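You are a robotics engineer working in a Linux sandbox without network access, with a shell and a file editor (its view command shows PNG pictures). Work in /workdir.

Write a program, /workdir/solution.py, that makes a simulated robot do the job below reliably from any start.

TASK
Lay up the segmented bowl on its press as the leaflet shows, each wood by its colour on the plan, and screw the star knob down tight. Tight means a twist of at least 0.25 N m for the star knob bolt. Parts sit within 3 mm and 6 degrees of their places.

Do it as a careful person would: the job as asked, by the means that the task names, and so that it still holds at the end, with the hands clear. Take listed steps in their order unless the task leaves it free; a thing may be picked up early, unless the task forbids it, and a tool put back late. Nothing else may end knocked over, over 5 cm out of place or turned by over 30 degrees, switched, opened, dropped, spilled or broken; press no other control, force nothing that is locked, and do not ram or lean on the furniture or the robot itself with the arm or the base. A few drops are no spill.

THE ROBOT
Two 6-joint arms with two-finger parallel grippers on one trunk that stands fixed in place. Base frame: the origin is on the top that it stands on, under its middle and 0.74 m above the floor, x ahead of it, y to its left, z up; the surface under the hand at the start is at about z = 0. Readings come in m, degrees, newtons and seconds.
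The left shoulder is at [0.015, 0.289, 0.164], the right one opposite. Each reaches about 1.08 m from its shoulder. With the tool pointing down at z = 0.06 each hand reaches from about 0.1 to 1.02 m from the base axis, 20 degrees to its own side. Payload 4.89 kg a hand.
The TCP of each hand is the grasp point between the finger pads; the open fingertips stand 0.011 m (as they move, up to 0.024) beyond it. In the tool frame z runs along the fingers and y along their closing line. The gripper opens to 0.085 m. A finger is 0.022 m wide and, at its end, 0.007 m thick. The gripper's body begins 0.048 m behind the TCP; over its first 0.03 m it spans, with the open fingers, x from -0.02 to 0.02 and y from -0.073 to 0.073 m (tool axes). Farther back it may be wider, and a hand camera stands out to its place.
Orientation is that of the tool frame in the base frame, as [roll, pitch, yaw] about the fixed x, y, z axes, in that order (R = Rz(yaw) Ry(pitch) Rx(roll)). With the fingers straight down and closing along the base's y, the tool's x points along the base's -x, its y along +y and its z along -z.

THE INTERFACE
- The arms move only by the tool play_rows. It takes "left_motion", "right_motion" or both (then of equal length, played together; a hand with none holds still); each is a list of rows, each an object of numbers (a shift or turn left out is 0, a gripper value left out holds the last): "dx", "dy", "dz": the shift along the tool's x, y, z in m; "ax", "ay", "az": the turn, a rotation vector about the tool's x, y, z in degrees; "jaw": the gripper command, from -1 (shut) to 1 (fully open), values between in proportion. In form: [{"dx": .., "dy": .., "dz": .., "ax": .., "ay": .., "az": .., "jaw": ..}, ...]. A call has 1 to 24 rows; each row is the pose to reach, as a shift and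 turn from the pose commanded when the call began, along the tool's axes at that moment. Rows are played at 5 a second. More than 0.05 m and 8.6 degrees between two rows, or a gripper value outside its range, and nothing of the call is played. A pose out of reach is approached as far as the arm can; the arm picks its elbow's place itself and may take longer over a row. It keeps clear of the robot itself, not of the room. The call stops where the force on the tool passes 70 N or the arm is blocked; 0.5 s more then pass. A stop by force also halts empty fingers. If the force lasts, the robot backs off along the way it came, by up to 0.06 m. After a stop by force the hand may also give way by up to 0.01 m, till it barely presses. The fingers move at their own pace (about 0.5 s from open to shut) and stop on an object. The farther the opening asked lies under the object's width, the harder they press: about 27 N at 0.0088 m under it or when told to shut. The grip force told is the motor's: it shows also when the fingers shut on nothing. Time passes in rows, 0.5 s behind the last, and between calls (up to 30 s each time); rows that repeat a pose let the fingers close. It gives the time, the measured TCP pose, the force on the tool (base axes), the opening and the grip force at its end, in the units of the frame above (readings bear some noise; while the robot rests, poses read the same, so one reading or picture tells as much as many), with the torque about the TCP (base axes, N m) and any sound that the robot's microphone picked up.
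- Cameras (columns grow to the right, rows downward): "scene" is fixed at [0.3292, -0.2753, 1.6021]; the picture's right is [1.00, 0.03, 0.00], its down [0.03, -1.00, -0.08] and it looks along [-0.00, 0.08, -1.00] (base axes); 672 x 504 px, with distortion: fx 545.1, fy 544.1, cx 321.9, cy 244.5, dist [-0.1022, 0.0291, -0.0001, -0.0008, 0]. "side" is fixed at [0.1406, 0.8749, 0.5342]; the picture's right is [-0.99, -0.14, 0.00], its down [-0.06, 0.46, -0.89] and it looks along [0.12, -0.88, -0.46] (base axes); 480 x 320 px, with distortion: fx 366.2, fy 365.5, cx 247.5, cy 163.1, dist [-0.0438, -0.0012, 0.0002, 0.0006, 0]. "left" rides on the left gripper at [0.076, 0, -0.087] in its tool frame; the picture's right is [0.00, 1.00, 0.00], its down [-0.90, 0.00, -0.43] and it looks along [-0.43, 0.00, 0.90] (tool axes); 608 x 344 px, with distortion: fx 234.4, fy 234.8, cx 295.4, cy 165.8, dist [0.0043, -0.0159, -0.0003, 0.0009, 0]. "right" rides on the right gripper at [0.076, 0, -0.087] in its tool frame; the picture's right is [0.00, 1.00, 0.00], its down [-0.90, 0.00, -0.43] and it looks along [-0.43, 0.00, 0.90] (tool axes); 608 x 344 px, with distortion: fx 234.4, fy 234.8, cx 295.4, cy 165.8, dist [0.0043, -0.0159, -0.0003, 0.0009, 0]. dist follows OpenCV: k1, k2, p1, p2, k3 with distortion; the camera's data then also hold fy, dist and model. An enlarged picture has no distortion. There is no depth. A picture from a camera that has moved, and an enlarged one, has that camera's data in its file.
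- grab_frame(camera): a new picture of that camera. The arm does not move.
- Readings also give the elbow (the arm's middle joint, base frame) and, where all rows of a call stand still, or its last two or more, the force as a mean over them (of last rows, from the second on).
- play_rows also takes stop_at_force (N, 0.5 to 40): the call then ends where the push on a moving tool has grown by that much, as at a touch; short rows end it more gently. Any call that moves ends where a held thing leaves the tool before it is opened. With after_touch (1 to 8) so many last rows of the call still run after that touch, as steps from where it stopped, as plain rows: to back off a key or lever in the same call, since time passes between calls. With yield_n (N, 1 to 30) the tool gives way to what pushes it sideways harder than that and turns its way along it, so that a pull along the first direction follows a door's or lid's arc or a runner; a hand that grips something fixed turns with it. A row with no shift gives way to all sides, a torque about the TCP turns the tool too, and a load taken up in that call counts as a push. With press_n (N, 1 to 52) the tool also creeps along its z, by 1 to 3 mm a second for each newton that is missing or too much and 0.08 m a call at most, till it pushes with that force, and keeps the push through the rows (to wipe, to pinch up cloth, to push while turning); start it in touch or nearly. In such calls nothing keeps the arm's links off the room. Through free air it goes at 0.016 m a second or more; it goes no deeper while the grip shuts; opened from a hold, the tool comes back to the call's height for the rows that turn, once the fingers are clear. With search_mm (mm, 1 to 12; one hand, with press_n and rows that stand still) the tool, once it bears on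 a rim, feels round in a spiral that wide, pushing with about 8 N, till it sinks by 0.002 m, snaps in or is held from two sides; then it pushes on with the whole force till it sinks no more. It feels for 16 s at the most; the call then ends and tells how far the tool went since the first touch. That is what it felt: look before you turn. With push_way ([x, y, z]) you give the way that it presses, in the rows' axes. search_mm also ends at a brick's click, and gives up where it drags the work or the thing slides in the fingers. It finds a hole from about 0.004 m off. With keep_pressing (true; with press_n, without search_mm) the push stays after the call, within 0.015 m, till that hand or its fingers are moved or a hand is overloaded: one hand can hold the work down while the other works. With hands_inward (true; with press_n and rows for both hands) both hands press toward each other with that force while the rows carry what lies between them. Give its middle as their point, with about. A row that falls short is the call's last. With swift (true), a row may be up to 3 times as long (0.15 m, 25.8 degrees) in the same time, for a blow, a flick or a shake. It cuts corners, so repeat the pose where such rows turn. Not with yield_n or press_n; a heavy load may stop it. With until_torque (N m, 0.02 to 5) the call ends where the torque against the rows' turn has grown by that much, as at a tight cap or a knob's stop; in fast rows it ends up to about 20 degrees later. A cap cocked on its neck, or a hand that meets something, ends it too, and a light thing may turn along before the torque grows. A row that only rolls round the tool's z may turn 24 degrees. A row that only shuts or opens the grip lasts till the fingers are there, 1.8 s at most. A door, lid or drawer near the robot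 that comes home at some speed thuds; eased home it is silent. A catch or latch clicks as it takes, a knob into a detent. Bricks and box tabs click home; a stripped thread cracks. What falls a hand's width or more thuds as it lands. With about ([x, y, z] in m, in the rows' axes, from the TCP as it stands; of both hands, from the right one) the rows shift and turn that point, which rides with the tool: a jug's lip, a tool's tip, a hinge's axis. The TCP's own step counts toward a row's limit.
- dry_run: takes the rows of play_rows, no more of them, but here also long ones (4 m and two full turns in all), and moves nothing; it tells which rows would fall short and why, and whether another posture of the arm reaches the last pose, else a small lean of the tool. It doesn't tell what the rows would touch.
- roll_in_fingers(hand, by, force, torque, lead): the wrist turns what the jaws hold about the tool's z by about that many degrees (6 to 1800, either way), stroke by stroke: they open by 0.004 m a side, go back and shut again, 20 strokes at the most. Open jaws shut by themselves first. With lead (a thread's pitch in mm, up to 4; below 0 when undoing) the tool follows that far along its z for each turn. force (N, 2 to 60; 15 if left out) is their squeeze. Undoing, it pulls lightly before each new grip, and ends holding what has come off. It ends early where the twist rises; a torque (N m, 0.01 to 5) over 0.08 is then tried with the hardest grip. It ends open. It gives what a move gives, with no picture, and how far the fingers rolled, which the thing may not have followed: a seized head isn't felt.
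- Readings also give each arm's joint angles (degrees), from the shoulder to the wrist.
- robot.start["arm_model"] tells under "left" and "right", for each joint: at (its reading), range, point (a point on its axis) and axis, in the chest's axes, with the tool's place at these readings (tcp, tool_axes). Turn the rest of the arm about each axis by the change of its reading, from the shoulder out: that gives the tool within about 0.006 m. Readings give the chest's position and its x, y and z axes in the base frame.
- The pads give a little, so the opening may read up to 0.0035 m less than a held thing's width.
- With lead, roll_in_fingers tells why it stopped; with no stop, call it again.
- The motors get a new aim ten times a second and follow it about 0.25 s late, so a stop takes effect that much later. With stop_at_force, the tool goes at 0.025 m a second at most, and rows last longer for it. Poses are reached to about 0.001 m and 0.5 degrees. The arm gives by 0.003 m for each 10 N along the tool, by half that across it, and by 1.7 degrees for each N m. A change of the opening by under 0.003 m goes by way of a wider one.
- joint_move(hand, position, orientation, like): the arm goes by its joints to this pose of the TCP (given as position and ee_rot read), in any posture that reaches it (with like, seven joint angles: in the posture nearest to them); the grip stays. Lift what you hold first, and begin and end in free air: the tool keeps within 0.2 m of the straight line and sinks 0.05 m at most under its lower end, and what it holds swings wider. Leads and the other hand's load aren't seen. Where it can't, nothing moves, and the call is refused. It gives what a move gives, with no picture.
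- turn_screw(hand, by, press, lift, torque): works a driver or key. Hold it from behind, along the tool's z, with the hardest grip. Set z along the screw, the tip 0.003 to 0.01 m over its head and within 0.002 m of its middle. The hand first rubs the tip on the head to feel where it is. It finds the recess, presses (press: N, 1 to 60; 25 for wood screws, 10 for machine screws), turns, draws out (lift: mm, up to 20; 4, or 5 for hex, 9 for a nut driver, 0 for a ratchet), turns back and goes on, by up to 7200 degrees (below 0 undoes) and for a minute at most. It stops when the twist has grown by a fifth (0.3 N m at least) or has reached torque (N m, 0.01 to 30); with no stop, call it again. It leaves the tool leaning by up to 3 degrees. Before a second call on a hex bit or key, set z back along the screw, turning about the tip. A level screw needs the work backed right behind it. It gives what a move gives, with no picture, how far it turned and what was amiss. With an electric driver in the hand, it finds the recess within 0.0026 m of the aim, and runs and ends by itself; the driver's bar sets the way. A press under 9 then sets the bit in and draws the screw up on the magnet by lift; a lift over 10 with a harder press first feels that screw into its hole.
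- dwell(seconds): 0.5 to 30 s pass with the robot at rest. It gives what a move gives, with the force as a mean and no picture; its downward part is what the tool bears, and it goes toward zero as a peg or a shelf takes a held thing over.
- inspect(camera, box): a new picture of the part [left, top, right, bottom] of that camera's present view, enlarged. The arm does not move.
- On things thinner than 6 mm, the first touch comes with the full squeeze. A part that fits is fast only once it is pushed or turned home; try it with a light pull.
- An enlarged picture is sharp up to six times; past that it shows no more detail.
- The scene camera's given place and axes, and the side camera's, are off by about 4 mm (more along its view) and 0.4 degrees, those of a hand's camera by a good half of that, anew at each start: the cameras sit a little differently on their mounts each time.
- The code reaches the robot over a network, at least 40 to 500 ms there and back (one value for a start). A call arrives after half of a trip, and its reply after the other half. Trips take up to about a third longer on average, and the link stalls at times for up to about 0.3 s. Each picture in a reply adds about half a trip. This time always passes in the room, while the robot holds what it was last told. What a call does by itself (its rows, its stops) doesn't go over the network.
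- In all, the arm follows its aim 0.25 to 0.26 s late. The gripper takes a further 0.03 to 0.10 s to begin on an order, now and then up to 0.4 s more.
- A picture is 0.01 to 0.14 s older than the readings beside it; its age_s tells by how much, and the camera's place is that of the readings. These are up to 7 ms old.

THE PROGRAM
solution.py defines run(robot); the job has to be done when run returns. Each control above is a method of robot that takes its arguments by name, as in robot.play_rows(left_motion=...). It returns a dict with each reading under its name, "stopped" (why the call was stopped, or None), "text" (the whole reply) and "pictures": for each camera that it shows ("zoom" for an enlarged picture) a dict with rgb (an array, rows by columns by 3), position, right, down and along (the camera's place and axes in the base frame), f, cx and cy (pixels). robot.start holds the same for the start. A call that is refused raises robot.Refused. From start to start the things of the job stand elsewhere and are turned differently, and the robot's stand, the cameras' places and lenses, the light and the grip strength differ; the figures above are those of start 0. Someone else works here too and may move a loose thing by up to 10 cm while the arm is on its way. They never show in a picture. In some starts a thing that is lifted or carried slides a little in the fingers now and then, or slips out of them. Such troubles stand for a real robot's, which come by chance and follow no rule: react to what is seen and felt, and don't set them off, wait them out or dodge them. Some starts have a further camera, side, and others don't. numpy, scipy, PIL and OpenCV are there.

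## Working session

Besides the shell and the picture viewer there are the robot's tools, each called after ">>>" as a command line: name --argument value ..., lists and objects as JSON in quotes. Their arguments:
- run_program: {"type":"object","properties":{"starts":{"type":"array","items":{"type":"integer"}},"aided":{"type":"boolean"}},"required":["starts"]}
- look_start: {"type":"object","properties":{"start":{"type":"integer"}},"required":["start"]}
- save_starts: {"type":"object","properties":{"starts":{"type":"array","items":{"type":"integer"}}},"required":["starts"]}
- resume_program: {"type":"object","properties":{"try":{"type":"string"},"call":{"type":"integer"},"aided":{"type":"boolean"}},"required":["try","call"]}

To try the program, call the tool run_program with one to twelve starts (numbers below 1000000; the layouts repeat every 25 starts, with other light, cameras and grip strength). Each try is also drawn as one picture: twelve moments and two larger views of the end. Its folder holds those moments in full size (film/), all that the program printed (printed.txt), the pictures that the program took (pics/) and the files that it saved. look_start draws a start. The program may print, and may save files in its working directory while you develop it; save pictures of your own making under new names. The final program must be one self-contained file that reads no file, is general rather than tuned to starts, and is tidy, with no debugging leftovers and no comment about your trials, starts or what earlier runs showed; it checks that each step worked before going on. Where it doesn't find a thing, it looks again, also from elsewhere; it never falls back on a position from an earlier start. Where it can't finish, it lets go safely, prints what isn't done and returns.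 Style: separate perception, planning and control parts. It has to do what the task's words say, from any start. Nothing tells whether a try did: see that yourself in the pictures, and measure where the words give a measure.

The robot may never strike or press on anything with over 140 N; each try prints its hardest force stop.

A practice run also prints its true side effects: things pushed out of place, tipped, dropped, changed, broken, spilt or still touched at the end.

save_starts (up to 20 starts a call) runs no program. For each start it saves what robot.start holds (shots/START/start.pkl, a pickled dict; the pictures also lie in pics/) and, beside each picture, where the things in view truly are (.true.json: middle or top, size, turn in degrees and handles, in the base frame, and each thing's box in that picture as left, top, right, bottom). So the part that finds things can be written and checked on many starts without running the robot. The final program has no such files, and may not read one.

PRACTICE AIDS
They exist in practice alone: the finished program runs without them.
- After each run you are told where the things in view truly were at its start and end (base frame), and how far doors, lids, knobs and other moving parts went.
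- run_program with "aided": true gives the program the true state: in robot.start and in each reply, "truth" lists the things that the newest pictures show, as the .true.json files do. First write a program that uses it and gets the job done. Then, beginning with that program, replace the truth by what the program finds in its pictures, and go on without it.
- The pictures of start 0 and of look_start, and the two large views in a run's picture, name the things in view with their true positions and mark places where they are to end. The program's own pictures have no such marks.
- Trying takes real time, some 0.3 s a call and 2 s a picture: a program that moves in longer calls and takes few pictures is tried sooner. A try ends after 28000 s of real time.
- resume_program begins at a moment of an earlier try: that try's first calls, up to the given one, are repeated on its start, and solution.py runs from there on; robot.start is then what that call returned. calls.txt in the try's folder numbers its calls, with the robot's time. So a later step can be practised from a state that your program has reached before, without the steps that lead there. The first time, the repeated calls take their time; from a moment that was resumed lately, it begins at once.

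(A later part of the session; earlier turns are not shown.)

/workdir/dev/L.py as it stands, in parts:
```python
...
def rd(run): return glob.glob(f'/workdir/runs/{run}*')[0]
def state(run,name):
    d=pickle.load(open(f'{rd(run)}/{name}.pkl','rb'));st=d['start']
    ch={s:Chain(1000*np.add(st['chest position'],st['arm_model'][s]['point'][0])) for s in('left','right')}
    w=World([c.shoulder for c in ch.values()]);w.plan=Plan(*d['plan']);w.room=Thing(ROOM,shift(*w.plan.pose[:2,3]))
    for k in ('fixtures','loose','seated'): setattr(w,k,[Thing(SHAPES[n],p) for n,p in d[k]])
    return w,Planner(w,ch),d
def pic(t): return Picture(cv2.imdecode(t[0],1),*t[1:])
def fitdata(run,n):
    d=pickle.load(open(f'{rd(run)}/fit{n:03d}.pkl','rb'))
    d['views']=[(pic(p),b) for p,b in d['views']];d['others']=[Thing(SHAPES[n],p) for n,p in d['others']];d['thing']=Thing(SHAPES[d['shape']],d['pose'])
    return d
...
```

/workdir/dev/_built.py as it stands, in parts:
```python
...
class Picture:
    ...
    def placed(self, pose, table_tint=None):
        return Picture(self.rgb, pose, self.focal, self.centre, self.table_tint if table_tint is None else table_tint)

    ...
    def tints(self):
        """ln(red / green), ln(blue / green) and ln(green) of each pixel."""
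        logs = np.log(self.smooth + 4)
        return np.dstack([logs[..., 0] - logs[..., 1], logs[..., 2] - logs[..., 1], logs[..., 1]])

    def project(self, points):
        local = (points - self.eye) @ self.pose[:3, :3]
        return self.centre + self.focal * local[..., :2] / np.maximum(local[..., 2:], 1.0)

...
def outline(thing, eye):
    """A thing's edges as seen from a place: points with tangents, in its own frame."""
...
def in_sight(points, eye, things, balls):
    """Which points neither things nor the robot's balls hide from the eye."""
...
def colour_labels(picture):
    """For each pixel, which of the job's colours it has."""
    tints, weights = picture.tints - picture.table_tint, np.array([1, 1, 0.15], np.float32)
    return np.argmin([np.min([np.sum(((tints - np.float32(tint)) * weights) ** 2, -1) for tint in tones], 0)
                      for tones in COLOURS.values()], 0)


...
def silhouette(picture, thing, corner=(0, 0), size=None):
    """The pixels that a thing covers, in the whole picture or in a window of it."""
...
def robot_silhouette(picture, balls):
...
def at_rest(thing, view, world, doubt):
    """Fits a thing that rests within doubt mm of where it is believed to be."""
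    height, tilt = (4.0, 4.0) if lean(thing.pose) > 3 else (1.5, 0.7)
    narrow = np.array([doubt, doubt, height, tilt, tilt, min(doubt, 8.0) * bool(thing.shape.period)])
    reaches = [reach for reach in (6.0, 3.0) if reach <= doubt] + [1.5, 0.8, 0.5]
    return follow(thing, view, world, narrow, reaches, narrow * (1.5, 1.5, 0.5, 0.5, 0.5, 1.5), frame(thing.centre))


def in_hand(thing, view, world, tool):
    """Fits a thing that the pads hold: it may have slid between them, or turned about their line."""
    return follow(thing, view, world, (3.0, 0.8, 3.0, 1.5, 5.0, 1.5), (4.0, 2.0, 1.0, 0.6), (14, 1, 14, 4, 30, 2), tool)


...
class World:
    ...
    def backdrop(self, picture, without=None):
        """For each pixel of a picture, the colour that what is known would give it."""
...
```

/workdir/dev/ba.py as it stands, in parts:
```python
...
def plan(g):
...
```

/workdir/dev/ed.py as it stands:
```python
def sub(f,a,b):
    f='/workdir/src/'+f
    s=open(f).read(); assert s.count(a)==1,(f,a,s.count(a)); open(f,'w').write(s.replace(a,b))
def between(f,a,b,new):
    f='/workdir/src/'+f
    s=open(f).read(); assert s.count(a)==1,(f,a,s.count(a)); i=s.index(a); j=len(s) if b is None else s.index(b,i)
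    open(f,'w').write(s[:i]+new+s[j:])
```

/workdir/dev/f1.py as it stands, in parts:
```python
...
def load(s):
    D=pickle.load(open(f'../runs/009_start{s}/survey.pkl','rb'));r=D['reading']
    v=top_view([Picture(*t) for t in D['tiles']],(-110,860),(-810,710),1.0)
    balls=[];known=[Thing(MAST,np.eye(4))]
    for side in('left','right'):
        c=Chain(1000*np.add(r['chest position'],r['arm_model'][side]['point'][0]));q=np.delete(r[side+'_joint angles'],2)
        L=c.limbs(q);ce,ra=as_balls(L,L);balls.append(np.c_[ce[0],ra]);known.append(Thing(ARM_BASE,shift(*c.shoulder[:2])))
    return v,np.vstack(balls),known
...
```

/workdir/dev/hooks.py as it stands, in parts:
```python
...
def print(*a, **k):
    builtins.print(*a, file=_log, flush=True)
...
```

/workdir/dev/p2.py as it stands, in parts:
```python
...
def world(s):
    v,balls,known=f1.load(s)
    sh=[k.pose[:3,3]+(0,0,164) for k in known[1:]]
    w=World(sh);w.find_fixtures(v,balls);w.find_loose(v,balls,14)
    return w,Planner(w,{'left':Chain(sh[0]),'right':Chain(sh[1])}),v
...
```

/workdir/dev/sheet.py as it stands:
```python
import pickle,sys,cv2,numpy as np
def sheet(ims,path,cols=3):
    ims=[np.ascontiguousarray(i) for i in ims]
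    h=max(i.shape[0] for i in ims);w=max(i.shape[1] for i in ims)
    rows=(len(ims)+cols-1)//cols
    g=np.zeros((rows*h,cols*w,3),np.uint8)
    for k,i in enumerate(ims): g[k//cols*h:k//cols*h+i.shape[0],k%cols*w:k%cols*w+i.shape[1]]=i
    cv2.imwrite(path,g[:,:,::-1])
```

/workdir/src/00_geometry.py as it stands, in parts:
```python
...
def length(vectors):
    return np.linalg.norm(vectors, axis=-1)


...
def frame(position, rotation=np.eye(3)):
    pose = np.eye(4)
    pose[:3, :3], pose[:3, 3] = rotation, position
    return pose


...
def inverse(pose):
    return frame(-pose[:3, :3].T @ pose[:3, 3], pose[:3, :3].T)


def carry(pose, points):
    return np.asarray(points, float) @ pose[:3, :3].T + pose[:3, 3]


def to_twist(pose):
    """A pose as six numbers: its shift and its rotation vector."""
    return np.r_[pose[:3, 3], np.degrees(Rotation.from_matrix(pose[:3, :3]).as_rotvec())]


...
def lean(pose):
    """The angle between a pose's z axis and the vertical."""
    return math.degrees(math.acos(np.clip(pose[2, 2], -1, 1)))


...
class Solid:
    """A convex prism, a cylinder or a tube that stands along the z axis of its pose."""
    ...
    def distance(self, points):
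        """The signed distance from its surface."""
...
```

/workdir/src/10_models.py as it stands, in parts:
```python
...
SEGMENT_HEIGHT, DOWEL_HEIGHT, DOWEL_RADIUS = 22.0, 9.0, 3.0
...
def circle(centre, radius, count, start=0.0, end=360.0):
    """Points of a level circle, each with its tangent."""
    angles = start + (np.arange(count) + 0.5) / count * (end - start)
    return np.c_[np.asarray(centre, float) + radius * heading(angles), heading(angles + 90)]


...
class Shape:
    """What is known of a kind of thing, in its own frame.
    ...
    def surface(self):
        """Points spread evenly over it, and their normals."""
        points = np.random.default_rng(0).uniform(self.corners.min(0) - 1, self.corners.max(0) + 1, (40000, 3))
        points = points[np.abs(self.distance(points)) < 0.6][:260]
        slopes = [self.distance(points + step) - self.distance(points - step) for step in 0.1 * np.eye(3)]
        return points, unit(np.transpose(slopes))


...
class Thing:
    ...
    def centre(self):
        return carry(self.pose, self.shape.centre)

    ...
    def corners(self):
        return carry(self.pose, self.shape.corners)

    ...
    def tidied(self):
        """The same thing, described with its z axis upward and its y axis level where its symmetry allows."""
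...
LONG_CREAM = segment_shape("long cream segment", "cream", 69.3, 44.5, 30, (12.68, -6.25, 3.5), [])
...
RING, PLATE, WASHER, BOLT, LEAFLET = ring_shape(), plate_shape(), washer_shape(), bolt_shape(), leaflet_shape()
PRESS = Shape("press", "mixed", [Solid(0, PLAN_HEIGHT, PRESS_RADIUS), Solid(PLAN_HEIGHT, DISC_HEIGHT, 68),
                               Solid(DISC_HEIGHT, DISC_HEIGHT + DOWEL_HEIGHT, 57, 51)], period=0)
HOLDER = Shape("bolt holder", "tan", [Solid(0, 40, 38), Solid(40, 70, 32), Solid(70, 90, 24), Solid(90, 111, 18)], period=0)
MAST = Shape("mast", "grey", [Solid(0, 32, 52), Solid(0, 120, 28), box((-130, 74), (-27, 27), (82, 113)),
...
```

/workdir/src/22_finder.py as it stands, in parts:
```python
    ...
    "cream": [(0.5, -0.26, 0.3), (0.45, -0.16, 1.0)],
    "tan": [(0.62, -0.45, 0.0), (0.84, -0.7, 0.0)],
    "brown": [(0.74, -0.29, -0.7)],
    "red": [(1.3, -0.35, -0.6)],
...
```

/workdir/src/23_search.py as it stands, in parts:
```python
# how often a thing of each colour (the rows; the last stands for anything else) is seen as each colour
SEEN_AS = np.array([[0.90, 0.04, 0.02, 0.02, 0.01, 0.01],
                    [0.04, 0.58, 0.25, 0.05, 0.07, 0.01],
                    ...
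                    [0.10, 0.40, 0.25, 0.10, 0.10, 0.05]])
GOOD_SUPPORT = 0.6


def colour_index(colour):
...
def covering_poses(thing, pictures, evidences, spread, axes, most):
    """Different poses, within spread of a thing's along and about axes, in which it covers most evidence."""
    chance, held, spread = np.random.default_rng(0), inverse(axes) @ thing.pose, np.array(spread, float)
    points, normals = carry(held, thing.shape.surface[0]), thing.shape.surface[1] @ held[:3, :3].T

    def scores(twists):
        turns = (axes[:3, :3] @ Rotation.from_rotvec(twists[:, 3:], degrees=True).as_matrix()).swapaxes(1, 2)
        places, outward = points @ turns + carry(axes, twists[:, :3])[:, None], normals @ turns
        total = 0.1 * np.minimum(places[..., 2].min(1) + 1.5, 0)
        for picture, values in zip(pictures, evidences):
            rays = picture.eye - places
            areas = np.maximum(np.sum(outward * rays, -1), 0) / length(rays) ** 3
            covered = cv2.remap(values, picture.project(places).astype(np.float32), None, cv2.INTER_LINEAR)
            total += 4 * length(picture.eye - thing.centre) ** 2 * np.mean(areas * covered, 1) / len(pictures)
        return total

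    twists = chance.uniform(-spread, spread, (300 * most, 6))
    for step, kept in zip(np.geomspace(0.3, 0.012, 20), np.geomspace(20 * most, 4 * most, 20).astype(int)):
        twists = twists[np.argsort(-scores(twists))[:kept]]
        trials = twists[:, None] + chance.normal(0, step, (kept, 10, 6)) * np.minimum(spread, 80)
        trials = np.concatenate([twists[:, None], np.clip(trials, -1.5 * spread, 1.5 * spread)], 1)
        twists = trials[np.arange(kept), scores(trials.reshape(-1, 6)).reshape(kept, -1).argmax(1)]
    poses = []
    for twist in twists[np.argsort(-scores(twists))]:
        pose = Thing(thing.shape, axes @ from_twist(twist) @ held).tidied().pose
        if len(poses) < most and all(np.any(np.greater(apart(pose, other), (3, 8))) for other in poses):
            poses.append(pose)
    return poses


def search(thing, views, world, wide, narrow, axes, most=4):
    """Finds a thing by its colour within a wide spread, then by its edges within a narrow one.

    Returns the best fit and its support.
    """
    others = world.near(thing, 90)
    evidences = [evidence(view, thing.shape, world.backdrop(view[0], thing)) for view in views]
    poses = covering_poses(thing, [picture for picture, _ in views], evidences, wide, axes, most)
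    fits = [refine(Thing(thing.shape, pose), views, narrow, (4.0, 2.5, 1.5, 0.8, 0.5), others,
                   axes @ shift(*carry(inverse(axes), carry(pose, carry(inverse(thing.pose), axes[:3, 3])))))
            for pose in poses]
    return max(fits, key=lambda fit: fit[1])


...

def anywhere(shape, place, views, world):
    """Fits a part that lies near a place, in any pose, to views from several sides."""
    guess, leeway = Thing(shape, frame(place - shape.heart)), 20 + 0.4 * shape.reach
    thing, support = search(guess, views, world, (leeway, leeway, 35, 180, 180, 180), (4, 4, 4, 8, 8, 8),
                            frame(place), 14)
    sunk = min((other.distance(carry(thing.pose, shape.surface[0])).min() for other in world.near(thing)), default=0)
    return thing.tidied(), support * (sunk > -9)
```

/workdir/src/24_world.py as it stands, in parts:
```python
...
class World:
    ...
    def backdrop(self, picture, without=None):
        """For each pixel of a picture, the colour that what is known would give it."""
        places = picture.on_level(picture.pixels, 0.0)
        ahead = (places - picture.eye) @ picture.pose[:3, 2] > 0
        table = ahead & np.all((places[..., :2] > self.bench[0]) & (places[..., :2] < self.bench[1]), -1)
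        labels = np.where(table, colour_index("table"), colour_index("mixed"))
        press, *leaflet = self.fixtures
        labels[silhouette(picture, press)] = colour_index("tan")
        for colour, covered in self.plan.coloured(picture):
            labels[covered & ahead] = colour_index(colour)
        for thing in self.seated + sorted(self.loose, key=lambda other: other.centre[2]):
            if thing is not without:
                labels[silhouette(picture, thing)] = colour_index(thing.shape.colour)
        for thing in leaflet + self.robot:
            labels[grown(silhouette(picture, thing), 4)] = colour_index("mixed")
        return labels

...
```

```bash
cd /workdir/dev; for f in L.py q8.py show.py build.py res.py ed.py p1.py p2.py t4.py; do echo "#### $f"; cat $f; done; nproc; free -g
```

```text
#### L.py
from S import *
SHAPES = {s.name: s for s in (*COUNTS, HOLDER, LEAFLET, PRESS, UNSEEN, MAST, ROOM, ARM_BASE)}
def rd(run): return glob.glob(f'/workdir/runs/{run}*')[0]
def state(run,name):
    d=pickle.load(open(f'{rd(run)}/{name}.pkl','rb'));st=d['start']
    ch={s:Chain(1000*np.add(st['chest position'],st['arm_model'][s]['point'][0])) for s in('left','right')}
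    w=World([c.shoulder for c in ch.values()]);w.plan=Plan(*d['plan']);w.room=Thing(ROOM,shift(*w.plan.pose[:2,3]))
    for k in ('fixtures','loose','seated'): setattr(w,k,[Thing(SHAPES[n],p) for n,p in d[k]])
    return w,Planner(w,ch),d
def pic(t): return Picture(cv2.imdecode(t[0],1),*t[1:])
def fitdata(run,n):
    d=pickle.load(open(f'{rd(run)}/fit{n:03d}.pkl','rb'))
    d['views']=[(pic(p),b) for p,b in d['views']];d['others']=[Thing(SHAPES[n],p) for n,p in d['others']];d['thing']=Thing(SHAPES[d['shape']],d['pose'])
    return d
def survey(run,n):
    p,b=pickle.load(open(f'{rd(run)}/survey{n:04d}.pkl','rb'));return pic(p),b
#### q8.py
from L import *
w,P,d=state('017_start1','stateend')
w.loose=[t for t in w.loose if not(abs(t.pose[1,3]+210)<30 and t.shape is SHORT_BROWN)]
V=pickle.load(open(rd('017_start1')+'/views.pkl','rb'))
tint=np.median(pic(V[0][2]).tints.reshape(-1,3),0)
groups={}
for n,pose,p,b in V: groups.setdefault((n,tuple(pose[:2,3].round())),[]).append((pic(p).placed(p[1],tint),b))
ims=[]
for (n,xy),views in groups.items():
    sh=SHAPES[n];keep=w.loose
    w.loose=[t for t in keep if not(t.shape is sh and length(t.pose[:2,3]-xy)<45)]
    truth={(285,-40):(281,-33,34),(390,0):(392,42,34),(410,-175):(379,-215,22),(465,-70):(424,-36,49),(270,390):(295,390,16),(240,60):(207,61,16)}[tuple(map(int,xy))]
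    place=np.array([truth[0]+12,truth[1]-10,40.]);t0=time.time()
    th,sup=anywhere(sh,place,views,w);w.loose=keep
    print(n,len(views),round(sup,2),th.centre,truth,round(lean(th.pose),1),round(time.time()-t0,1))
    for p,b in views[:2]:
        im=p.rgb.copy();Q=carry(th.pose,outline(th,p.eye)[:,:3])
        for u in p.project(Q[in_sight(Q,p.eye,[th],b)]): cv2.circle(im,tuple(np.round(u*8).astype(int)),10,(255,0,255),-1,cv2.LINE_AA,3)
        E=evidence((p,b),sh,w.backdrop(p));c=tuple(map(float,p.project(th.centre)))
        ims+=[cv2.getRectSubPix(im,(240,220),c),cv2.getRectSubPix(np.dstack([(127+127*E).astype(np.uint8)]*3),(240,220),c)]
sheet(ims,'a.png',8)
#### show.py
# python show.py WIDTH RUN fitno|path ... [RUN ...]
import cv2,sys,glob
from sheet import sheet
W=int(sys.argv[1]);ims=[]
for a in sys.argv[2:]:
    if '_start' in a: d=glob.glob(f'/workdir/runs/{a}')[0]+'/';continue
    f=d+(f'fit{int(a):03d}.jpg' if a.isdigit() else a)
    i=cv2.imread(sorted(glob.glob(f))[0])[...,::-1];k=W/max(i.shape[1],i.shape[0]*1.2)
    ims.append(cv2.resize(i,None,fx=k,fy=k,interpolation=cv2.INTER_AREA))
sheet(ims,'/workdir/dev/a.png',max(1,min(len(ims),1700//W)))
#### build.py
import glob,sys
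def source(extra=None,upto='99'):
    s=''.join(open(f).read() for f in sorted(glob.glob('/workdir/src/[0-9]*.py')) if f.split('/')[-1][:2]<=upto)
    if not extra and __name__=='__main__': s=''.join(l for l in s.splitlines(True) if '#DEV' not in l)
    for e in (extra or []): s+='\n\n'+open(e).read()
    return s
if __name__=='__main__':
    open('/workdir/solution.py','w').write(source(sys.argv[1:]))
#### res.py
# python res.py RUN STATE main.py : builds a solution that resumes from a saved state
import sys,glob,base64,pickle,build
d=glob.glob(f'/workdir/runs/{sys.argv[1]}*')[0]
b=open(f'{d}/{sys.argv[2]}.pkl','rb').read()
open('/workdir/solution.py','w').write(build.source(['/workdir/dev/hooks.py',sys.argv[3]])+f'\nBLOB={base64.b64encode(b)!r}\n')
compile(open('/workdir/solution.py').read(),'s','exec')
print(d.split('/')[-1],'call',pickle.loads(b)['n'])
#### ed.py
def sub(f,a,b):
    f='/workdir/src/'+f
    s=open(f).read(); assert s.count(a)==1,(f,a,s.count(a)); open(f,'w').write(s.replace(a,b))
def between(f,a,b,new):
    f='/workdir/src/'+f
    s=open(f).read(); assert s.count(a)==1,(f,a,s.count(a)); i=s.index(a); j=len(s) if b is None else s.index(b,i)
    open(f,'w').write(s[:i]+new+s[j:])
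#### p1.py
# offline: plan the whole job on the saved surveys
from S import *
import sys,f1
for s in map(int,sys.argv[1:]):
    v,balls,known=f1.load(s);t0=time.time()
    sh=[k.pose[:3,3]+(0,0,164) for k in known[1:]]
    w=World(sh);w.find_fixtures(v,balls);w.find_loose(v,balls,14)
    P=Planner(w,{'left':Chain(sh[0]),'right':Chain(sh[1])});side='left';out=[]
    for shape,n in COUNTS.items():
        while w.count(shape)<n and len(out)<30:
            try: tr,final=P.next_transfer(shape,side)
            except Trouble as e: out.append(str(e));break
            side=tr.side;out.append(f"{side[0]}{tr.cost:.0f}"+('' if final else f"[{tr.thing.shape.name} {tr.thing.pose[:2,3].round()} w{tr.grip.width:.0f} t{lean(tr.thing.pose@tr.grip.tool@DOWN):.0f}]"))
            tr.thing.pose=tr.target
            if final:w.note_seated(tr.thing)
    print(s,round(time.time()-t0),[x.name for x in w.missing()],' '.join(out),flush=True)
#### p2.py
from S import *
import sys,f1
def world(s):
    v,balls,known=f1.load(s)
    sh=[k.pose[:3,3]+(0,0,164) for k in known[1:]]
    w=World(sh);w.find_fixtures(v,balls);w.find_loose(v,balls,14)
    return w,Planner(w,{'left':Chain(sh[0]),'right':Chain(sh[1])}),v
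if __name__=='__main__':
  for s in map(int,sys.argv[1:]):
    w,P,v=world(s)
    for shape,n in list(COUNTS.items())[:5]:
        for t in [t for t in w.loose if t.shape is shape]:
            t.pose=w.seats(shape)[0];w.note_seated(t)
    pl=[t for t in w.loose if t.shape is PLATE][0]
    print(s,'plate',pl.pose[:3,3],'press',w.plan.pose[:3,3],[(t.shape.name,t.pose[:2,3].round()) for t in w.loose+w.fixtures])
    for side in P.chains:
        H=P.holds(side,pl,PLATE.grips)
        tools=np.array([pl.pose@g.tool for g in PLATE.grips])
        print(side,len(H),P.space(side,50,pl).room_along(tools).round(), [len(P.deliveries(h,w.seats(PLATE))) for h in H[:5]])
#### t4.py
def dry(robot):
    job = Job(robot); job.park()
    view, balls = job.overview(); job.world.find_fixtures(view, balls); job.world.find_loose(view, balls, 18)
    rng = np.random.default_rng(1); out = []
    empty = Planner(World([a.chain.shoulder for a in job.arms.values()]), job.planner.chains); empty.world.fixtures = []
    for side, centre, radii, ways, via in (('right', (60, 420), (105, 210), (-110, 30), (230, 250)), ('right', (0, 0), (80, 200), (-90, 90), (230, 0)),
                                           ('right', (60, -420), (150, 330), (-45, 100), (330, -230)), ('left', (0, 0), (80, 200), (-90, 90), (230, 0)), ('left', (60, -420), (105, 230), (-10, 110), (230, -230))):
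        job.call_up(side); arm = job.arm
        job.go(arm, flat(*via, 200, 0) @ DOWN, 40)
        n = 0; t0 = _time.time()
        while n < 110 and _time.time() - t0 < 200:
            p = np.r_[centre, rng.choice([22, 22, 60])] + rng.uniform(*radii) * heading(rng.uniform(*ways))
            tool = frame(p) @ turn('z', rng.uniform(0, 360)) @ turn('y', rng.choice([0, 0, 15, -15, 30, -30])) @ DOWN
            sp = empty.space(side, 40); room = sp.room_along(np.array([tool, tool @ shift(z=-35), tool @ shift(z=-70)]))
            if not -12 < room.min() < 30 or (room.min() > 13 and sp.room_along(shift(z=25) @ tool)[0] > 30 and rng.random() < 0.7): continue
            q = arm.chain.joints(tool @ shift(z=-70))[0]
            mid = arm.chain.tools(np.r_[arm.joints[:5], (arm.joints[5] + q[5]) / 2])[0]; mid2 = arm.chain.tools(np.r_[arm.joints[:5], q[5]])[0]
            try: r = robot.dry_run(**arm._rows([mid, mid2, tool @ shift(z=-70), tool]))
            except robot.Refused as e: r = dict(text='REFUSED ' + str(e))
            out.append((side, centre, tool, room.min(), r['text'])); n += 1
            if n < 4: print(side, room, r['text'])
        print(side, centre, n, _time.time() - t0)
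        pickle.dump(out, open('dry.pkl', 'wb'))
    job.park()

def drops(robot):
    job = Job(robot); job.get_ready(); w = job.world; P = job.planner
    px, py = w.plan.pose[:2, 3]
    todo = [(SHORT_CREAM, 'x', 65, None), (SHORT_BROWN, 'x', -65, None), (LONG_RED, 'y', 60, None), (SHORT_BROWN, 'y', 140, None), (LONG_RED, 'y', 140, None),
            (LONG_CREAM, 'x', 65, None), (SHORT_CREAM, 'x', 0, (px - 95, py + 10, 70)), (LONG_RED, 'x', 0, (px + 10, py + 50, 80)), (SHORT_BROWN, 'x', 0, (px + 30, py - 125, 70)), (LONG_CREAM, 'x', 0, (px + 85, py - 20, 90))]
    done = []
    for shape, axis, angle, place in todo:
        try:
            best = None
            for thing in [t for t in w.loose if t.shape is shape and t not in done]:
                for side in ('left', 'right'):
                    for h in P.holds(side, thing, shape.grips):
                        if h.grip.width > 40: continue
                        at = P.free_places(thing)[6] + (0, 0, 75) if place is None else np.array(place, float)
                        T = np.array([frame(at) @ turn('z', yaw) @ turn(axis, angle) for yaw in range(0, 360, 30)])
                        tools = T @ h.grip.tool
                        if tools[0, 2, 2] > -0.2: continue
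                        room = P.space(side, 45, thing, inverse(h.grip.tool)).room_along(tools)
                        k = np.argmax(room); cost = h.cost + 3 * (side != job.working)
                        if room[k] > 15 and (best is None or cost < best[0]): best = cost, h, tools[k]
                if best: break
            if not best: print('skip', shape.name, axis, angle); continue
            _, h, tool = best
            job.call_up(h.side); job.pick(h); job.go(job.arm, tool)
            if place is None: job.arm.move(shift(z=-25) @ tool, stop_at_force=3)
            job.arm.set_opening(60); job.load = job.held = None
            h.thing.pose = flat(*(tool @ inverse(h.grip.tool))[:2, 3], 10); done.append(h.thing)
            job.arm.move(shift(z=40) @ job.arm.pose)
            print('dropped', shape.name, axis, angle, h.thing.pose[:2, 3])
        except Trouble as e:
            print('trouble', e); job.recover()
    job.call_up('right'); views = []
    for t in done:
        for yaw in (0, 120, -120):
            try:
                job.go(job.arm, flat(*t.pose[:2, 3], 110, yaw) @ DOWN, 60)
                p, b = job.arm.look(carry(t.pose, t.shape.corners), 45)
                views.append((t.shape.name, t.pose, (cv2.imencode('.png', p.rgb)[1], p.pose, p.focal, p.centre), b))
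            except Trouble as e: print(e)
    pickle.dump(views, open('views.pkl', 'wb'))
    job.survey(); save_state(job, 'stateend')

def run(robot):
    try: (drops if abs(robot.start['left_position'][0] - 0.4945) < 0.002 else dry)(robot)
    except Exception: print(traceback.format_exc())
2
               total        used        free      shared  buff/cache   available
Mem:               3           0           3           0           0           3
Swap:              0           0           0
```

```bash
cd /workdir/dev; cat S.py; python q8.py
```

```text
import build
open('/workdir/dev/_built.py','w').write(build.source())
from _built import *
import pickle,json,time,glob
from sheet import sheet
np.set_printoptions(suppress=True,precision=2,linewidth=170)
short brown segment 2 0.96 [295.27 389.98  15.2 ] (295, 390, 16) 0.4 5.4
long red segment 2 1.0 [206.45  61.04  15.32] (207, 61, 16) 0.3 5.0
short cream segment 3 0.96 [280.52 -33.37  33.64] (281, -33, 34) 0.2 8.2
long red segment 3 0.95 [391.63  42.54  33.7 ] (392, 42, 34) 0.4 8.1
short brown segment 3 0.95 [ 378.47 -214.79   21.99] (379, -215, 22) 90.0 7.8
long cream segment 3 0.57 [423.92 -28.63  54.63] (424, -36, 49) 73.9 7.8
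```

View /workdir/dev/a.png

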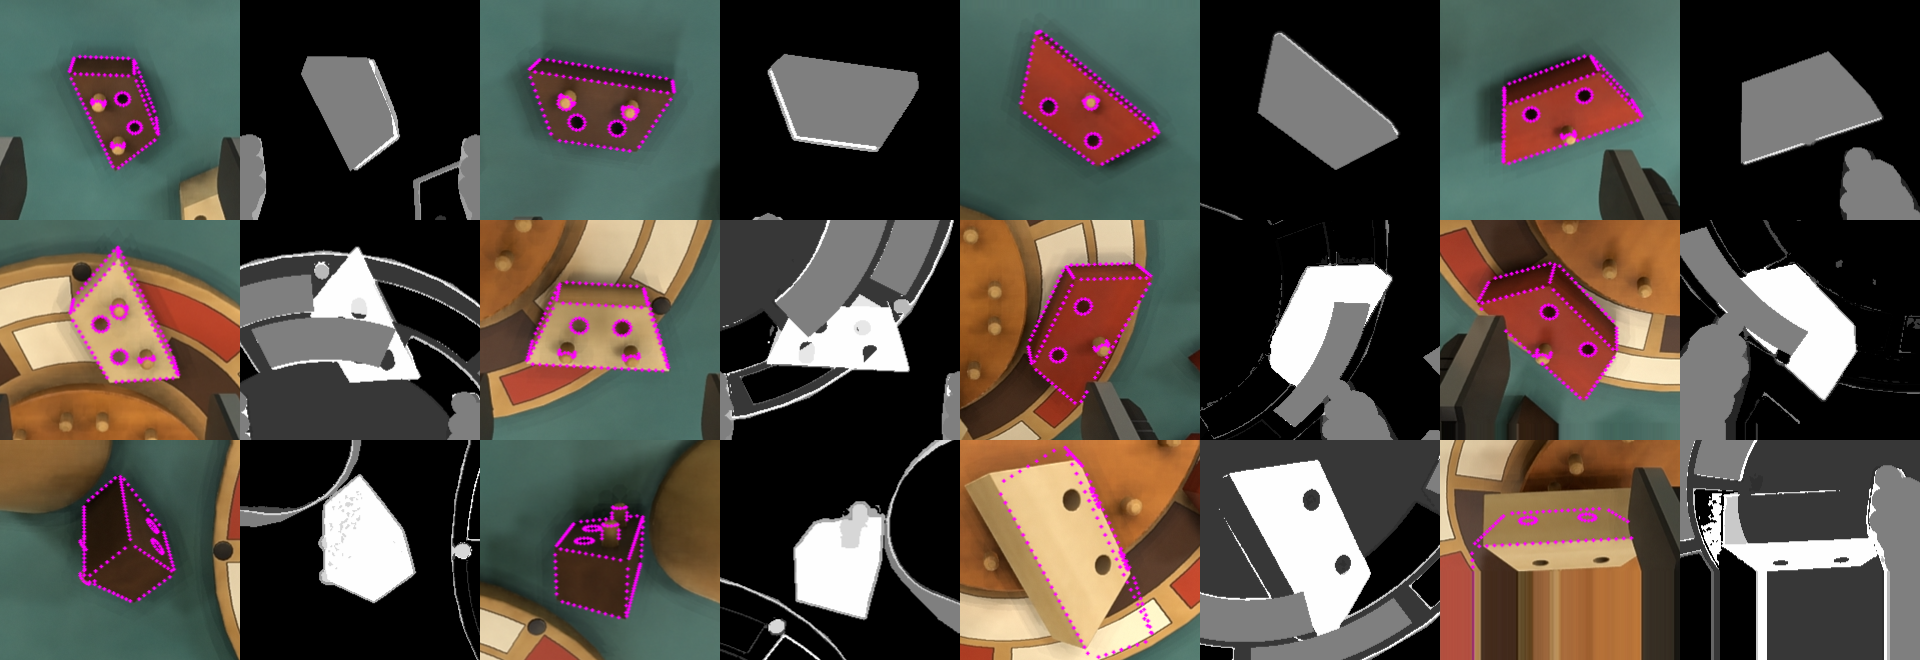

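```bash
cd /workdir/dev; cat > q9.py <<'E'
from L import *
w,P,d=state('017_start1','stateend')
V=pickle.load(open(rd('017_start1')+'/views.pkl','rb'))
tint=np.median(pic(V[0][2]).tints.reshape(-1,3),0)
ims=[]
for n,pose,p,b in V:
    if n!='long cream segment':continue
    p=pic(p).placed(p[1],tint);T=p.tints-tint
    c=p.project(np.array([424,-36,49.]))
    print(p.size,c)
    ims.append(p.rgb)
    lab=colour_labels(p);pal=np.array([(60,120,110),(128,128,128),(250,235,190),(210,150,80),(80,50,40),(200,40,30)],np.uint8)
    ims.append(pal[lab])
    for k in range(3): ims.append(np.dstack([np.clip((T[...,k]+(0,1,1)[k])*(200,250,120)[k],0,255).astype(np.uint8)]*3))
sheet([cv2.resize(i,None,fx=.6,fy=.6) for i in ims],'a.png',5)
E
python q9.py
```

```text
[608 346] [396.39 102.96]
[608 346] [360.69 302.03]
[608 346] [174.75 187.32]
```

View /workdir/dev/a.png

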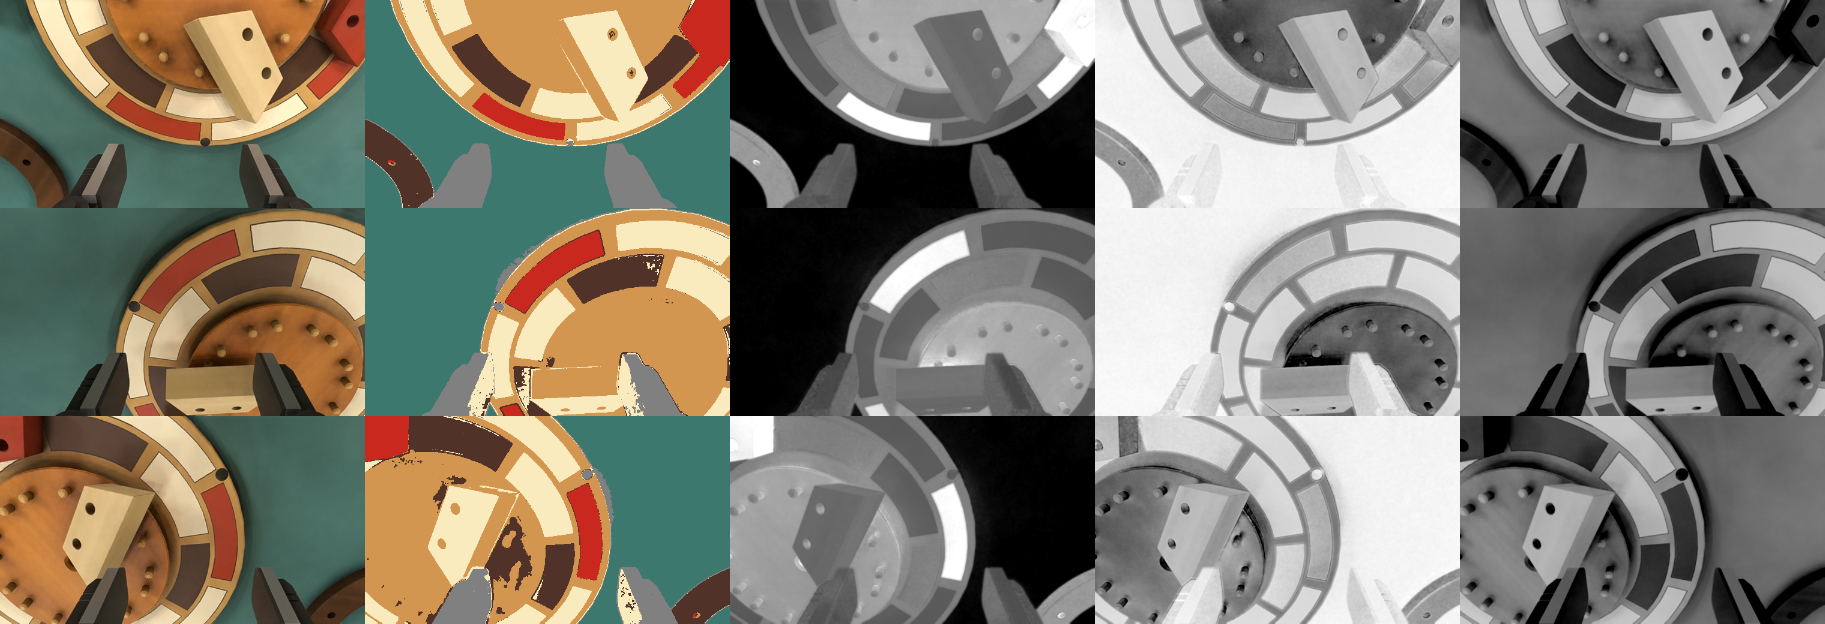

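```bash
cd /workdir/dev; cat > q9.py <<'E'
from L import *
import f1
V=pickle.load(open(rd('017_start1')+'/views.pkl','rb'))
tint=np.median(pic(V[0][2]).tints.reshape(-1,3),0)
P=[pic(p) for n,pose,p,b in V if n=='long cream segment']
for k,pts in enumerate([dict(side=(380,100),top=(420,90),disc=(280,50),base=(345,222)),dict(side=(340,285),disc=(430,230),base=(330,95)),dict(side=(215,170),disc=(80,200),shadow=(240,260))]):
    T=P[k].tints-tint
    for n,(x,y) in pts.items(): print(k,n,np.median(T[y-2:y+3,x-2:x+3].reshape(-1,3),0))
from p2 import world
for s in (0,2,3,5,7,9,12):
    w,Pl,v=world(s);T=v.tints-v.table_tint
    out=[]
    for t in w.loose:
        if t.shape in (PLATE,HOLDER) or t is [x for x in w.loose if x.shape is LONG_CREAM][0]:
            m=cv2.erode(silhouette(v,t).astype(np.uint8),np.ones((5,5)))>0
            out.append(f'{t.shape.name[:9]} {np.median(T[m],0)}')
    m=silhouette(v,Thing(Shape('d','tan',[Solid(31,32,45)]),w.plan.pose))
    print(s,*out,'disc',np.median(T[m],0))
E
python q9.py
```

```text
0 side [ 0.52 -0.26  0.55]
0 top [ 0.53 -0.25  0.55]
0 disc [ 0.86 -0.64 -0.14]
0 base [ 0.66 -0.54  0.19]
1 side [ 0.58 -0.41  0.06]
1 disc [ 0.87 -0.63 -0.28]
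1 base [ 1.25 -0.28 -0.64]
2 side [ 0.57 -0.41  0.13]
2 disc [ 0.8  -0.55  0.1 ]
2 shadow [ 0.77 -0.35 -0.28]
0 pressure  [ 0.61 -0.42  0.28] bolt hold [ 0.58 -0.39  0.03] long crea [ 0.5  -0.27  0.6 ] disc [ 0.8  -0.55  0.11]
2 pressure  [ 0.64 -0.45  0.2 ] bolt hold [ 0.62 -0.48  0.1 ] long crea [ 0.52 -0.26  0.58] disc [ 0.84 -0.77  0.11]
3 pressure  [ 0.64 -0.46  0.17] bolt hold [ 0.61 -0.45  0.07] long crea [ 0.51 -0.27  0.59] disc [ 0.84 -0.72  0.06]
5 pressure  [ 0.63 -0.46  0.21] bolt hold [ 0.62 -0.47  0.09] long crea [ 0.51 -0.26  0.55] disc [ 0.83 -0.74  0.12]
7 pressure  [ 0.65 -0.46  0.17] bolt hold [ 0.62 -0.46  0.02] long crea [ 0.52 -0.29  0.62] disc [ 0.86 -0.78  0.06]
9 pressure  [ 0.67 -0.46  0.14] bolt hold [ 0.64 -0.45  0.16] long crea [ 0.53 -0.28  0.54] disc [ 0.87 -0.74  0.12]
12 pressure  [ 0.64 -0.47  0.3 ] bolt hold [ 0.62 -0.46  0.18] long crea [ 0.51 -0.27  0.6 ] disc [ 0.85 -0.75  0.11]
```

```bash
cd /workdir/dev; cat > e.py <<'E'
from ed import *
sub('22_finder.py','''    "tan": [(0.62, -0.45, 0.0), (0.84, -0.7, 0.0)],
''','''    "tan": [(0.62, -0.45, 0.0)],
    "orange": [(0.84, -0.7, 0.0), (0.82, -0.55, 0.0)],
''')
between('23_search.py','SEEN_AS = np.array','GOOD_SUPPORT','''SEEN_AS = np.array([[0.89, 0.04, 0.02, 0.02, 0.01, 0.01, 0.01],
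                    [0.04, 0.57, 0.25, 0.05, 0.01, 0.07, 0.01],
                    [0.01, 0.05, 0.60, 0.30, 0.01, 0.02, 0.01],
                    [0.01, 0.02, 0.07, 0.65, 0.16, 0.07, 0.02],
                    [0.01, 0.01, 0.02, 0.08, 0.70, 0.13, 0.05],
                    [0.01, 0.08, 0.03, 0.05, 0.04, 0.74, 0.05],
                    [0.01, 0.01, 0.01, 0.01, 0.04, 0.03, 0.89],
                    [0.10, 0.37, 0.25, 0.10, 0.03, 0.10, 0.05]])
''')
sub('10_models.py','''HOLDER = Shape(''','''DISC = Shape("base disc", "orange", PRESS.solids[1:2])
HOLDER = Shape(''')
sub('24_world.py','''        for thing in self.seated + sorted(self.loose, key=lambda other: other.centre[2]):
''','''        for thing in [Thing(DISC, press.pose), *self.seated, *sorted(self.loose, key=lambda other: other.centre[2])]:
''')
E
python e.py; python q8.py
```

```text
short brown segment 2 0.96 [295.26 389.97  15.21] (295, 390, 16) 0.4 5.6
long red segment 2 0.99 [206.5   61.06   6.38] (207, 61, 16) 179.8 6.1
short cream segment 3 0.96 [280.52 -33.37  33.63] (281, -33, 34) 0.2 7.6
long red segment 3 0.44 [390.52  38.47  30.27] (392, 42, 34) 73.6 9.1
short brown segment 3 0.95 [ 378.47 -214.78   21.99] (379, -215, 22) 90.0 7.2
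long cream segment 3 0.97 [423.46 -35.88  49.45] (424, -36, 49) 25.4 7.0
```

```bash
cd /workdir/dev; cat > e.py <<'E'
from ed import *
sub('23_search.py','''    chance, held, spread = np.random.default_rng(0), inverse(axes) @ thing.pose, np.array(spread, float)
''','''    held, spread = inverse(axes) @ thing.pose, np.array(spread, float)
''')
sub('23_search.py','twists = chance.uniform','twists = CHANCE.uniform')
sub('23_search.py','+ chance.normal(0, step','+ CHANCE.normal(0, step')
sub('23_search.py','GOOD_SUPPORT = 0.6\n','GOOD_SUPPORT = 0.6\nCHANCE = np.random.default_rng(0)\n')
sub('23_search.py','''def search(thing''','''def sunk(thing, others):
    """Whether a pose would put a thing into the table, or deeper into another thing than a dowel goes."""
    points = carry(thing.pose, thing.shape.surface[0])
    return thing.corners[:, 2].min() < -4 or any(other.distance(points).min() < -DOWEL_HEIGHT for other in others)


def search(thing''')
sub('23_search.py','''    return max(fits, key=lambda fit: fit[1])
''','''    return max((fit for fit in fits if not sunk(fit[0], others)), key=lambda fit: fit[1], default=(thing, 0.0))
''')
between('23_search.py','def anywhere',None,'''def anywhere(shape, place, views, world):
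    """A part that lies near a place in any pose, fitted to views from several sides; None if none fits."""
    guess, leeway = Thing(shape, frame(place - shape.heart)), 20 + 0.4 * shape.reach
    fits = []
    for _ in range(5):
        fits.append(search(guess, views, world, (leeway, leeway, 35, 180, 180, 180), (4, 4, 4, 8, 8, 8), frame(place), 12))
        if fits[-1][1] > shape.clear_support + 0.1:
            break
    thing, support = max(fits, key=lambda fit: fit[1])
    return thing.tidied() if support > shape.clear_support - 0.05 else None
''')
E
python e.py; sed -i 's/th,sup=anywhere(sh,place,views,w);w.loose=keep/th=anywhere(sh,place,views,w);w.loose=keep;sup=0/' q8.py; python q8.py
```

```text
short brown segment 2 0 [295.26 389.98  15.2 ] (295, 390, 16) 0.4 4.9
long red segment 2 0 [206.46  61.04  15.32] (207, 61, 16) 0.3 3.6
short cream segment 3 0 [280.52 -33.37  33.64] (281, -33, 34) 0.2 7.1
long red segment 3 0 [391.63  42.54  33.69] (392, 42, 34) 0.4 7.4
short brown segment 3 0 [ 378.47 -214.78   21.99] (379, -215, 22) 90.0 6.2
long cream segment 3 0 [423.45 -35.88  49.44] (424, -36, 49) 25.4 4.8
```

```bash
cd /workdir/dev; cat > r1.py <<'E'
# regression of the fits of a run with the present code
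from L import *
import re,sys
def fits(run):
    side=None;st=None
    for l in open(rd(run)+'/log.txt'):
        m=re.match(r'-- \w+ after call (\d+)',l)
        if m: st=f'state{int(m[1]):04d}'
        m=re.match(r'== .* (left|right) ',l)
        if m: side=m[1]
        m=re.match(r'\s+fit(\d+) call\d+ (.*) sup (\S+)',l)
        if m: yield int(m[1]),st,side,float(m[3])
def redo(run,only=None):
    tints={}
    for n,st,side,sup0 in fits(run):
        d=fitdata(run,n);p,b=d['views'][0];th=d['thing']
        if side not in tints: 
            w=state(run,st)[0];m=(w.backdrop(p)==0)&~robot_silhouette(p,b);tints[side]=np.median(p.tints[m],0)
        if only and n not in only: continue
        w=state(run,st)[0]
        same=[t for t in w.loose if t.shape is th.shape]
        keep=[t for t in same if any(o.shape is t.shape and length(o.centre-t.centre)<1 for o in d['others'])]
        if same:
            cand=[t for t in same if t not in keep] or same
            w.loose.remove(min(cand,key=lambda t:length(t.centre-th.centre)))
        w.loose.append(th)
        view=(p.placed(p.pose,tints[side]),b);t0=time.time()
        sp=np.array(d['spread'],float)
        hand=sp[1]<sp[0]
        out,sup=in_hand(th,view,w,d['axes']) if hand else at_rest(th,view,w,sp[0])
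        yield n,th,hand,sup0,sup,out,d,view,time.time()-t0
if __name__=='__main__':
  run=sys.argv[1];only=list(map(int,sys.argv[2:]));ims=[]
  for n,th,hand,sup0,sup,out,d,view,dt in redo(run,only):
    df=to_twist(inverse(d['out'])@out.pose)
    if only or sup<0.8 or length(df[:3])>0.5 or length(df[3:])>1:
        print(n,th.shape.name,'hand' if hand else 'rest',f'{sup0:.2f} -> {sup:.2f}',df,'at',out.pose[:3,3],f'{lean(out.pose):.1f} {dt:.1f}s')
        p,b=view;im=p.rgb.copy();Q=carry(out.pose,outline(out,p.eye)[:,:3])
        for u in p.project(Q[in_sight(Q,p.eye,[out],b)]): cv2.circle(im,tuple(np.round(u*8).astype(int)),12,(255,0,255),-1,cv2.LINE_AA,3)
        cv2.putText(im,str(n),(5,25),0,.9,(255,255,0),2);k=330/max(im.shape[1],im.shape[0]*1.3);ims.append(cv2.resize(im,None,fx=k,fy=k,interpolation=cv2.INTER_AREA))
  if ims: sheet(ims[:30],f'r_{run}.png',6)
E
(python r1.py 016_start7 > o1.txt 2>&1 & sleep 3; python r1.py 016_start0 > o2.txt 2>&1; wait); cat o1.txt o2.txt
```

```text
89 long cream segment rest 0.00 -> 0.00 [0. 0. 0. 0. 0. 0.] at [377.75 195.97   0.22] 0.1 0.8s
97 rim ring hand 0.41 -> 0.73 [ 0.5  -0.82 -4.16  0.37 -3.11  0.82] at [329.32 -96.82 112.98] 3.8 1.0s
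98 rim ring hand 0.39 -> 0.73 [ 0.08 -1.42 -2.42 -1.52 -2.07  0.91] at [329.3  -96.67 113.01] 3.7 1.0s
99 rim ring hand 0.15 -> 0.73 [-2.33  5.71 -7.98  3.13 -1.25  1.95] at [329.29 -96.71 113.08] 3.8 1.1s
100 rim ring hand 0.29 -> 0.72 [ 2.43 -3.38 -7.79 -0.24 -3.74  0.95] at [329.31 -96.73 113.  ] 3.7 1.1s
101 rim ring hand 0.21 -> 0.74 [-1.8   3.98  0.04 -2.16 -2.95  2.2 ] at [329.3  -96.64 113.05] 3.7 1.4s
102 rim ring hand 0.20 -> 0.73 [ 3.51 -4.64 -1.54 -2.77 -3.33  1.33] at [329.3  -96.71 113.03] 3.7 1.2s
103 rim ring hand 0.14 -> 0.72 [-2.52  4.05 -9.11 11.32  3.72  2.49] at [329.31 -96.79 112.99] 3.8 1.2s
104 rim ring hand 0.22 -> 0.72 [  3.74  -6.11  -6.73 -11.19  -9.3    2.62] at [329.32 -96.73 112.96] 3.7 1.1s
105 rim ring hand 0.32 -> 0.68 [ 0.88 -0.32  4.27  0.89 -2.41  1.99] at [329.34 -96.52 112.98] 3.5 1.0s
106 rim ring hand 0.21 -> 0.73 [-0.71  4.01 -1.85 10.73  1.51  1.36] at [329.31 -96.71 113.01] 3.7 1.1s
107 rim ring hand 0.22 -> 0.71 [ 4.01 -5.26 -0.77 -8.52 -8.37  2.81] at [329.3  -96.63 113.01] 3.7 1.1s
108 rim ring hand 0.14 -> 0.54 [-4.49  9.21 -5.68  8.03  2.2  -2.07] at [329.27 -96.74 113.12] 3.8 1.1s
109 rim ring hand 0.22 -> 0.72 [  0.97  -2.47  -7.97 -11.22  -8.29   2.23] at [329.31 -96.73 112.99] 3.7 1.1s
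110 rim ring hand 0.38 -> 0.73 [-1.43  1.56  1.64 -0.82 -2.06  2.09] at [329.31 -96.64 113.  ] 3.7 1.2s
111 rim ring hand 0.23 -> 0.73 [-0.91  1.02 -8.6   6.88  1.61  2.53] at [329.3  -96.71 113.03] 3.7 1.2s
112 rim ring hand 0.18 -> 0.72 [  6.98 -10.04  -5.67 -11.5  -10.17   3.13] at [329.31 -96.69 113.02] 3.7 1.1s
113 rim ring hand 0.19 -> 0.72 [ 2.38 -2.5   6.43 -0.39 -3.29  1.5 ] at [329.31 -96.73 113.01] 3.7 1.3s
114 rim ring hand 0.12 -> 0.73 [-4.22  7.48  0.35 10.92  3.23  2.44] at [329.31 -96.69 113.02] 3.7 1.2s
115 rim ring hand 0.21 -> 0.72 [  1.23   0.06  -2.32 -11.37  -9.41   3.01] at [329.3  -96.71 113.02] 3.7 1.2s
116 rim ring hand 0.20 -> 0.72 [ 0.1   1.   -3.69  7.54  1.62  1.67] at [329.32 -96.7  112.94] 3.7 1.2s
117 rim ring hand 0.18 -> 0.73 [  7.38  -9.63   0.35 -12.33 -10.16   2.89] at [329.31 -96.8  113.04] 3.8 1.3s
118 rim ring hand 0.30 -> 0.72 [-0.84  0.86  2.96  4.93  0.26  1.64] at [329.31 -96.7  113.  ] 3.7 1.3s
119 rim ring hand 0.16 -> 0.73 [  3.12  -4.45   5.65 -11.11  -8.27   2.24] at [329.32 -96.65 112.99] 3.6 1.3s
120 rim ring hand 0.14 -> 0.74 [-3.41  7.84  6.54 11.32  3.06  1.3 ] at [329.3  -96.63 113.1 ] 3.7 1.3s
121 rim ring hand 0.17 -> 0.72 [  0.15  -0.19   3.17 -11.85  -9.03   2.48] at [329.3  -96.7  113.04] 3.7 1.2s
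122 rim ring hand 0.25 -> 0.73 [0.23 0.29 1.44 5.99 1.09 0.82] at [329.33 -96.71 112.95] 3.7 1.1s
123 rim ring hand 0.13 -> 0.72 [ 6.11 -9.29  5.53 -9.85 -8.21  2.04] at [329.31 -96.69 113.02] 3.7 1.3s
124 rim ring hand 0.42 -> 0.75 [ 0.6  -0.94 -4.21  0.38 -3.07  0.91] at [ 483.76 -331.1    38.53] 3.4 1.1s
125 rim ring hand 0.74 -> 0.75 [0. 0. 0. 0. 0. 0.] at [ 483.79 -331.     38.5 ] 3.3 0.1s
128 rim ring hand 0.74 -> 0.75 [0. 0. 0. 0. 0. 0.] at [ 330.8  -101.08  121.62] 0.2 0.1s
129 rim ring hand 0.75 -> 0.76 [0. 0. 0. 0. 0. 0.] at [329.34 -99.61  88.67] 0.2 0.1s
136 washer rest 0.42 -> 1.00 [ 0.31  1.14 -0.04 -0.54  0.72  0.  ] at [  81.76 -100.97    1.38] 0.8 0.1s
137 washer rest 0.43 -> 0.96 [0.93 0.64 0.12 0.17 0.55 0.  ] at [  81.82 -100.5     1.02] 0.5 0.1s
138 washer rest 0.47 -> 0.97 [ 1.12  0.67 -0.49 -0.01  0.61  0.  ] at [  81.76 -100.6     1.02] 0.5 0.1s
73 long cream segment rest 0.00 -> 0.00 [0. 0. 0. 0. 0. 0.] at [544.76 100.95   0.2 ] 0.2 0.9s
108 washer rest 0.89 -> 0.96 [-0.04  0.2  -0.96  0.61  1.24 -0.  ] at [ 380.48 -149.6   114.61] 0.2 0.1s
109 star knob bolt rest 0.36 -> 0.79 [-2.9  -0.69  0.96  3.25  1.07 -0.17] at [ 105.43 -212.19   22.4 ] 81.9 0.9s
```

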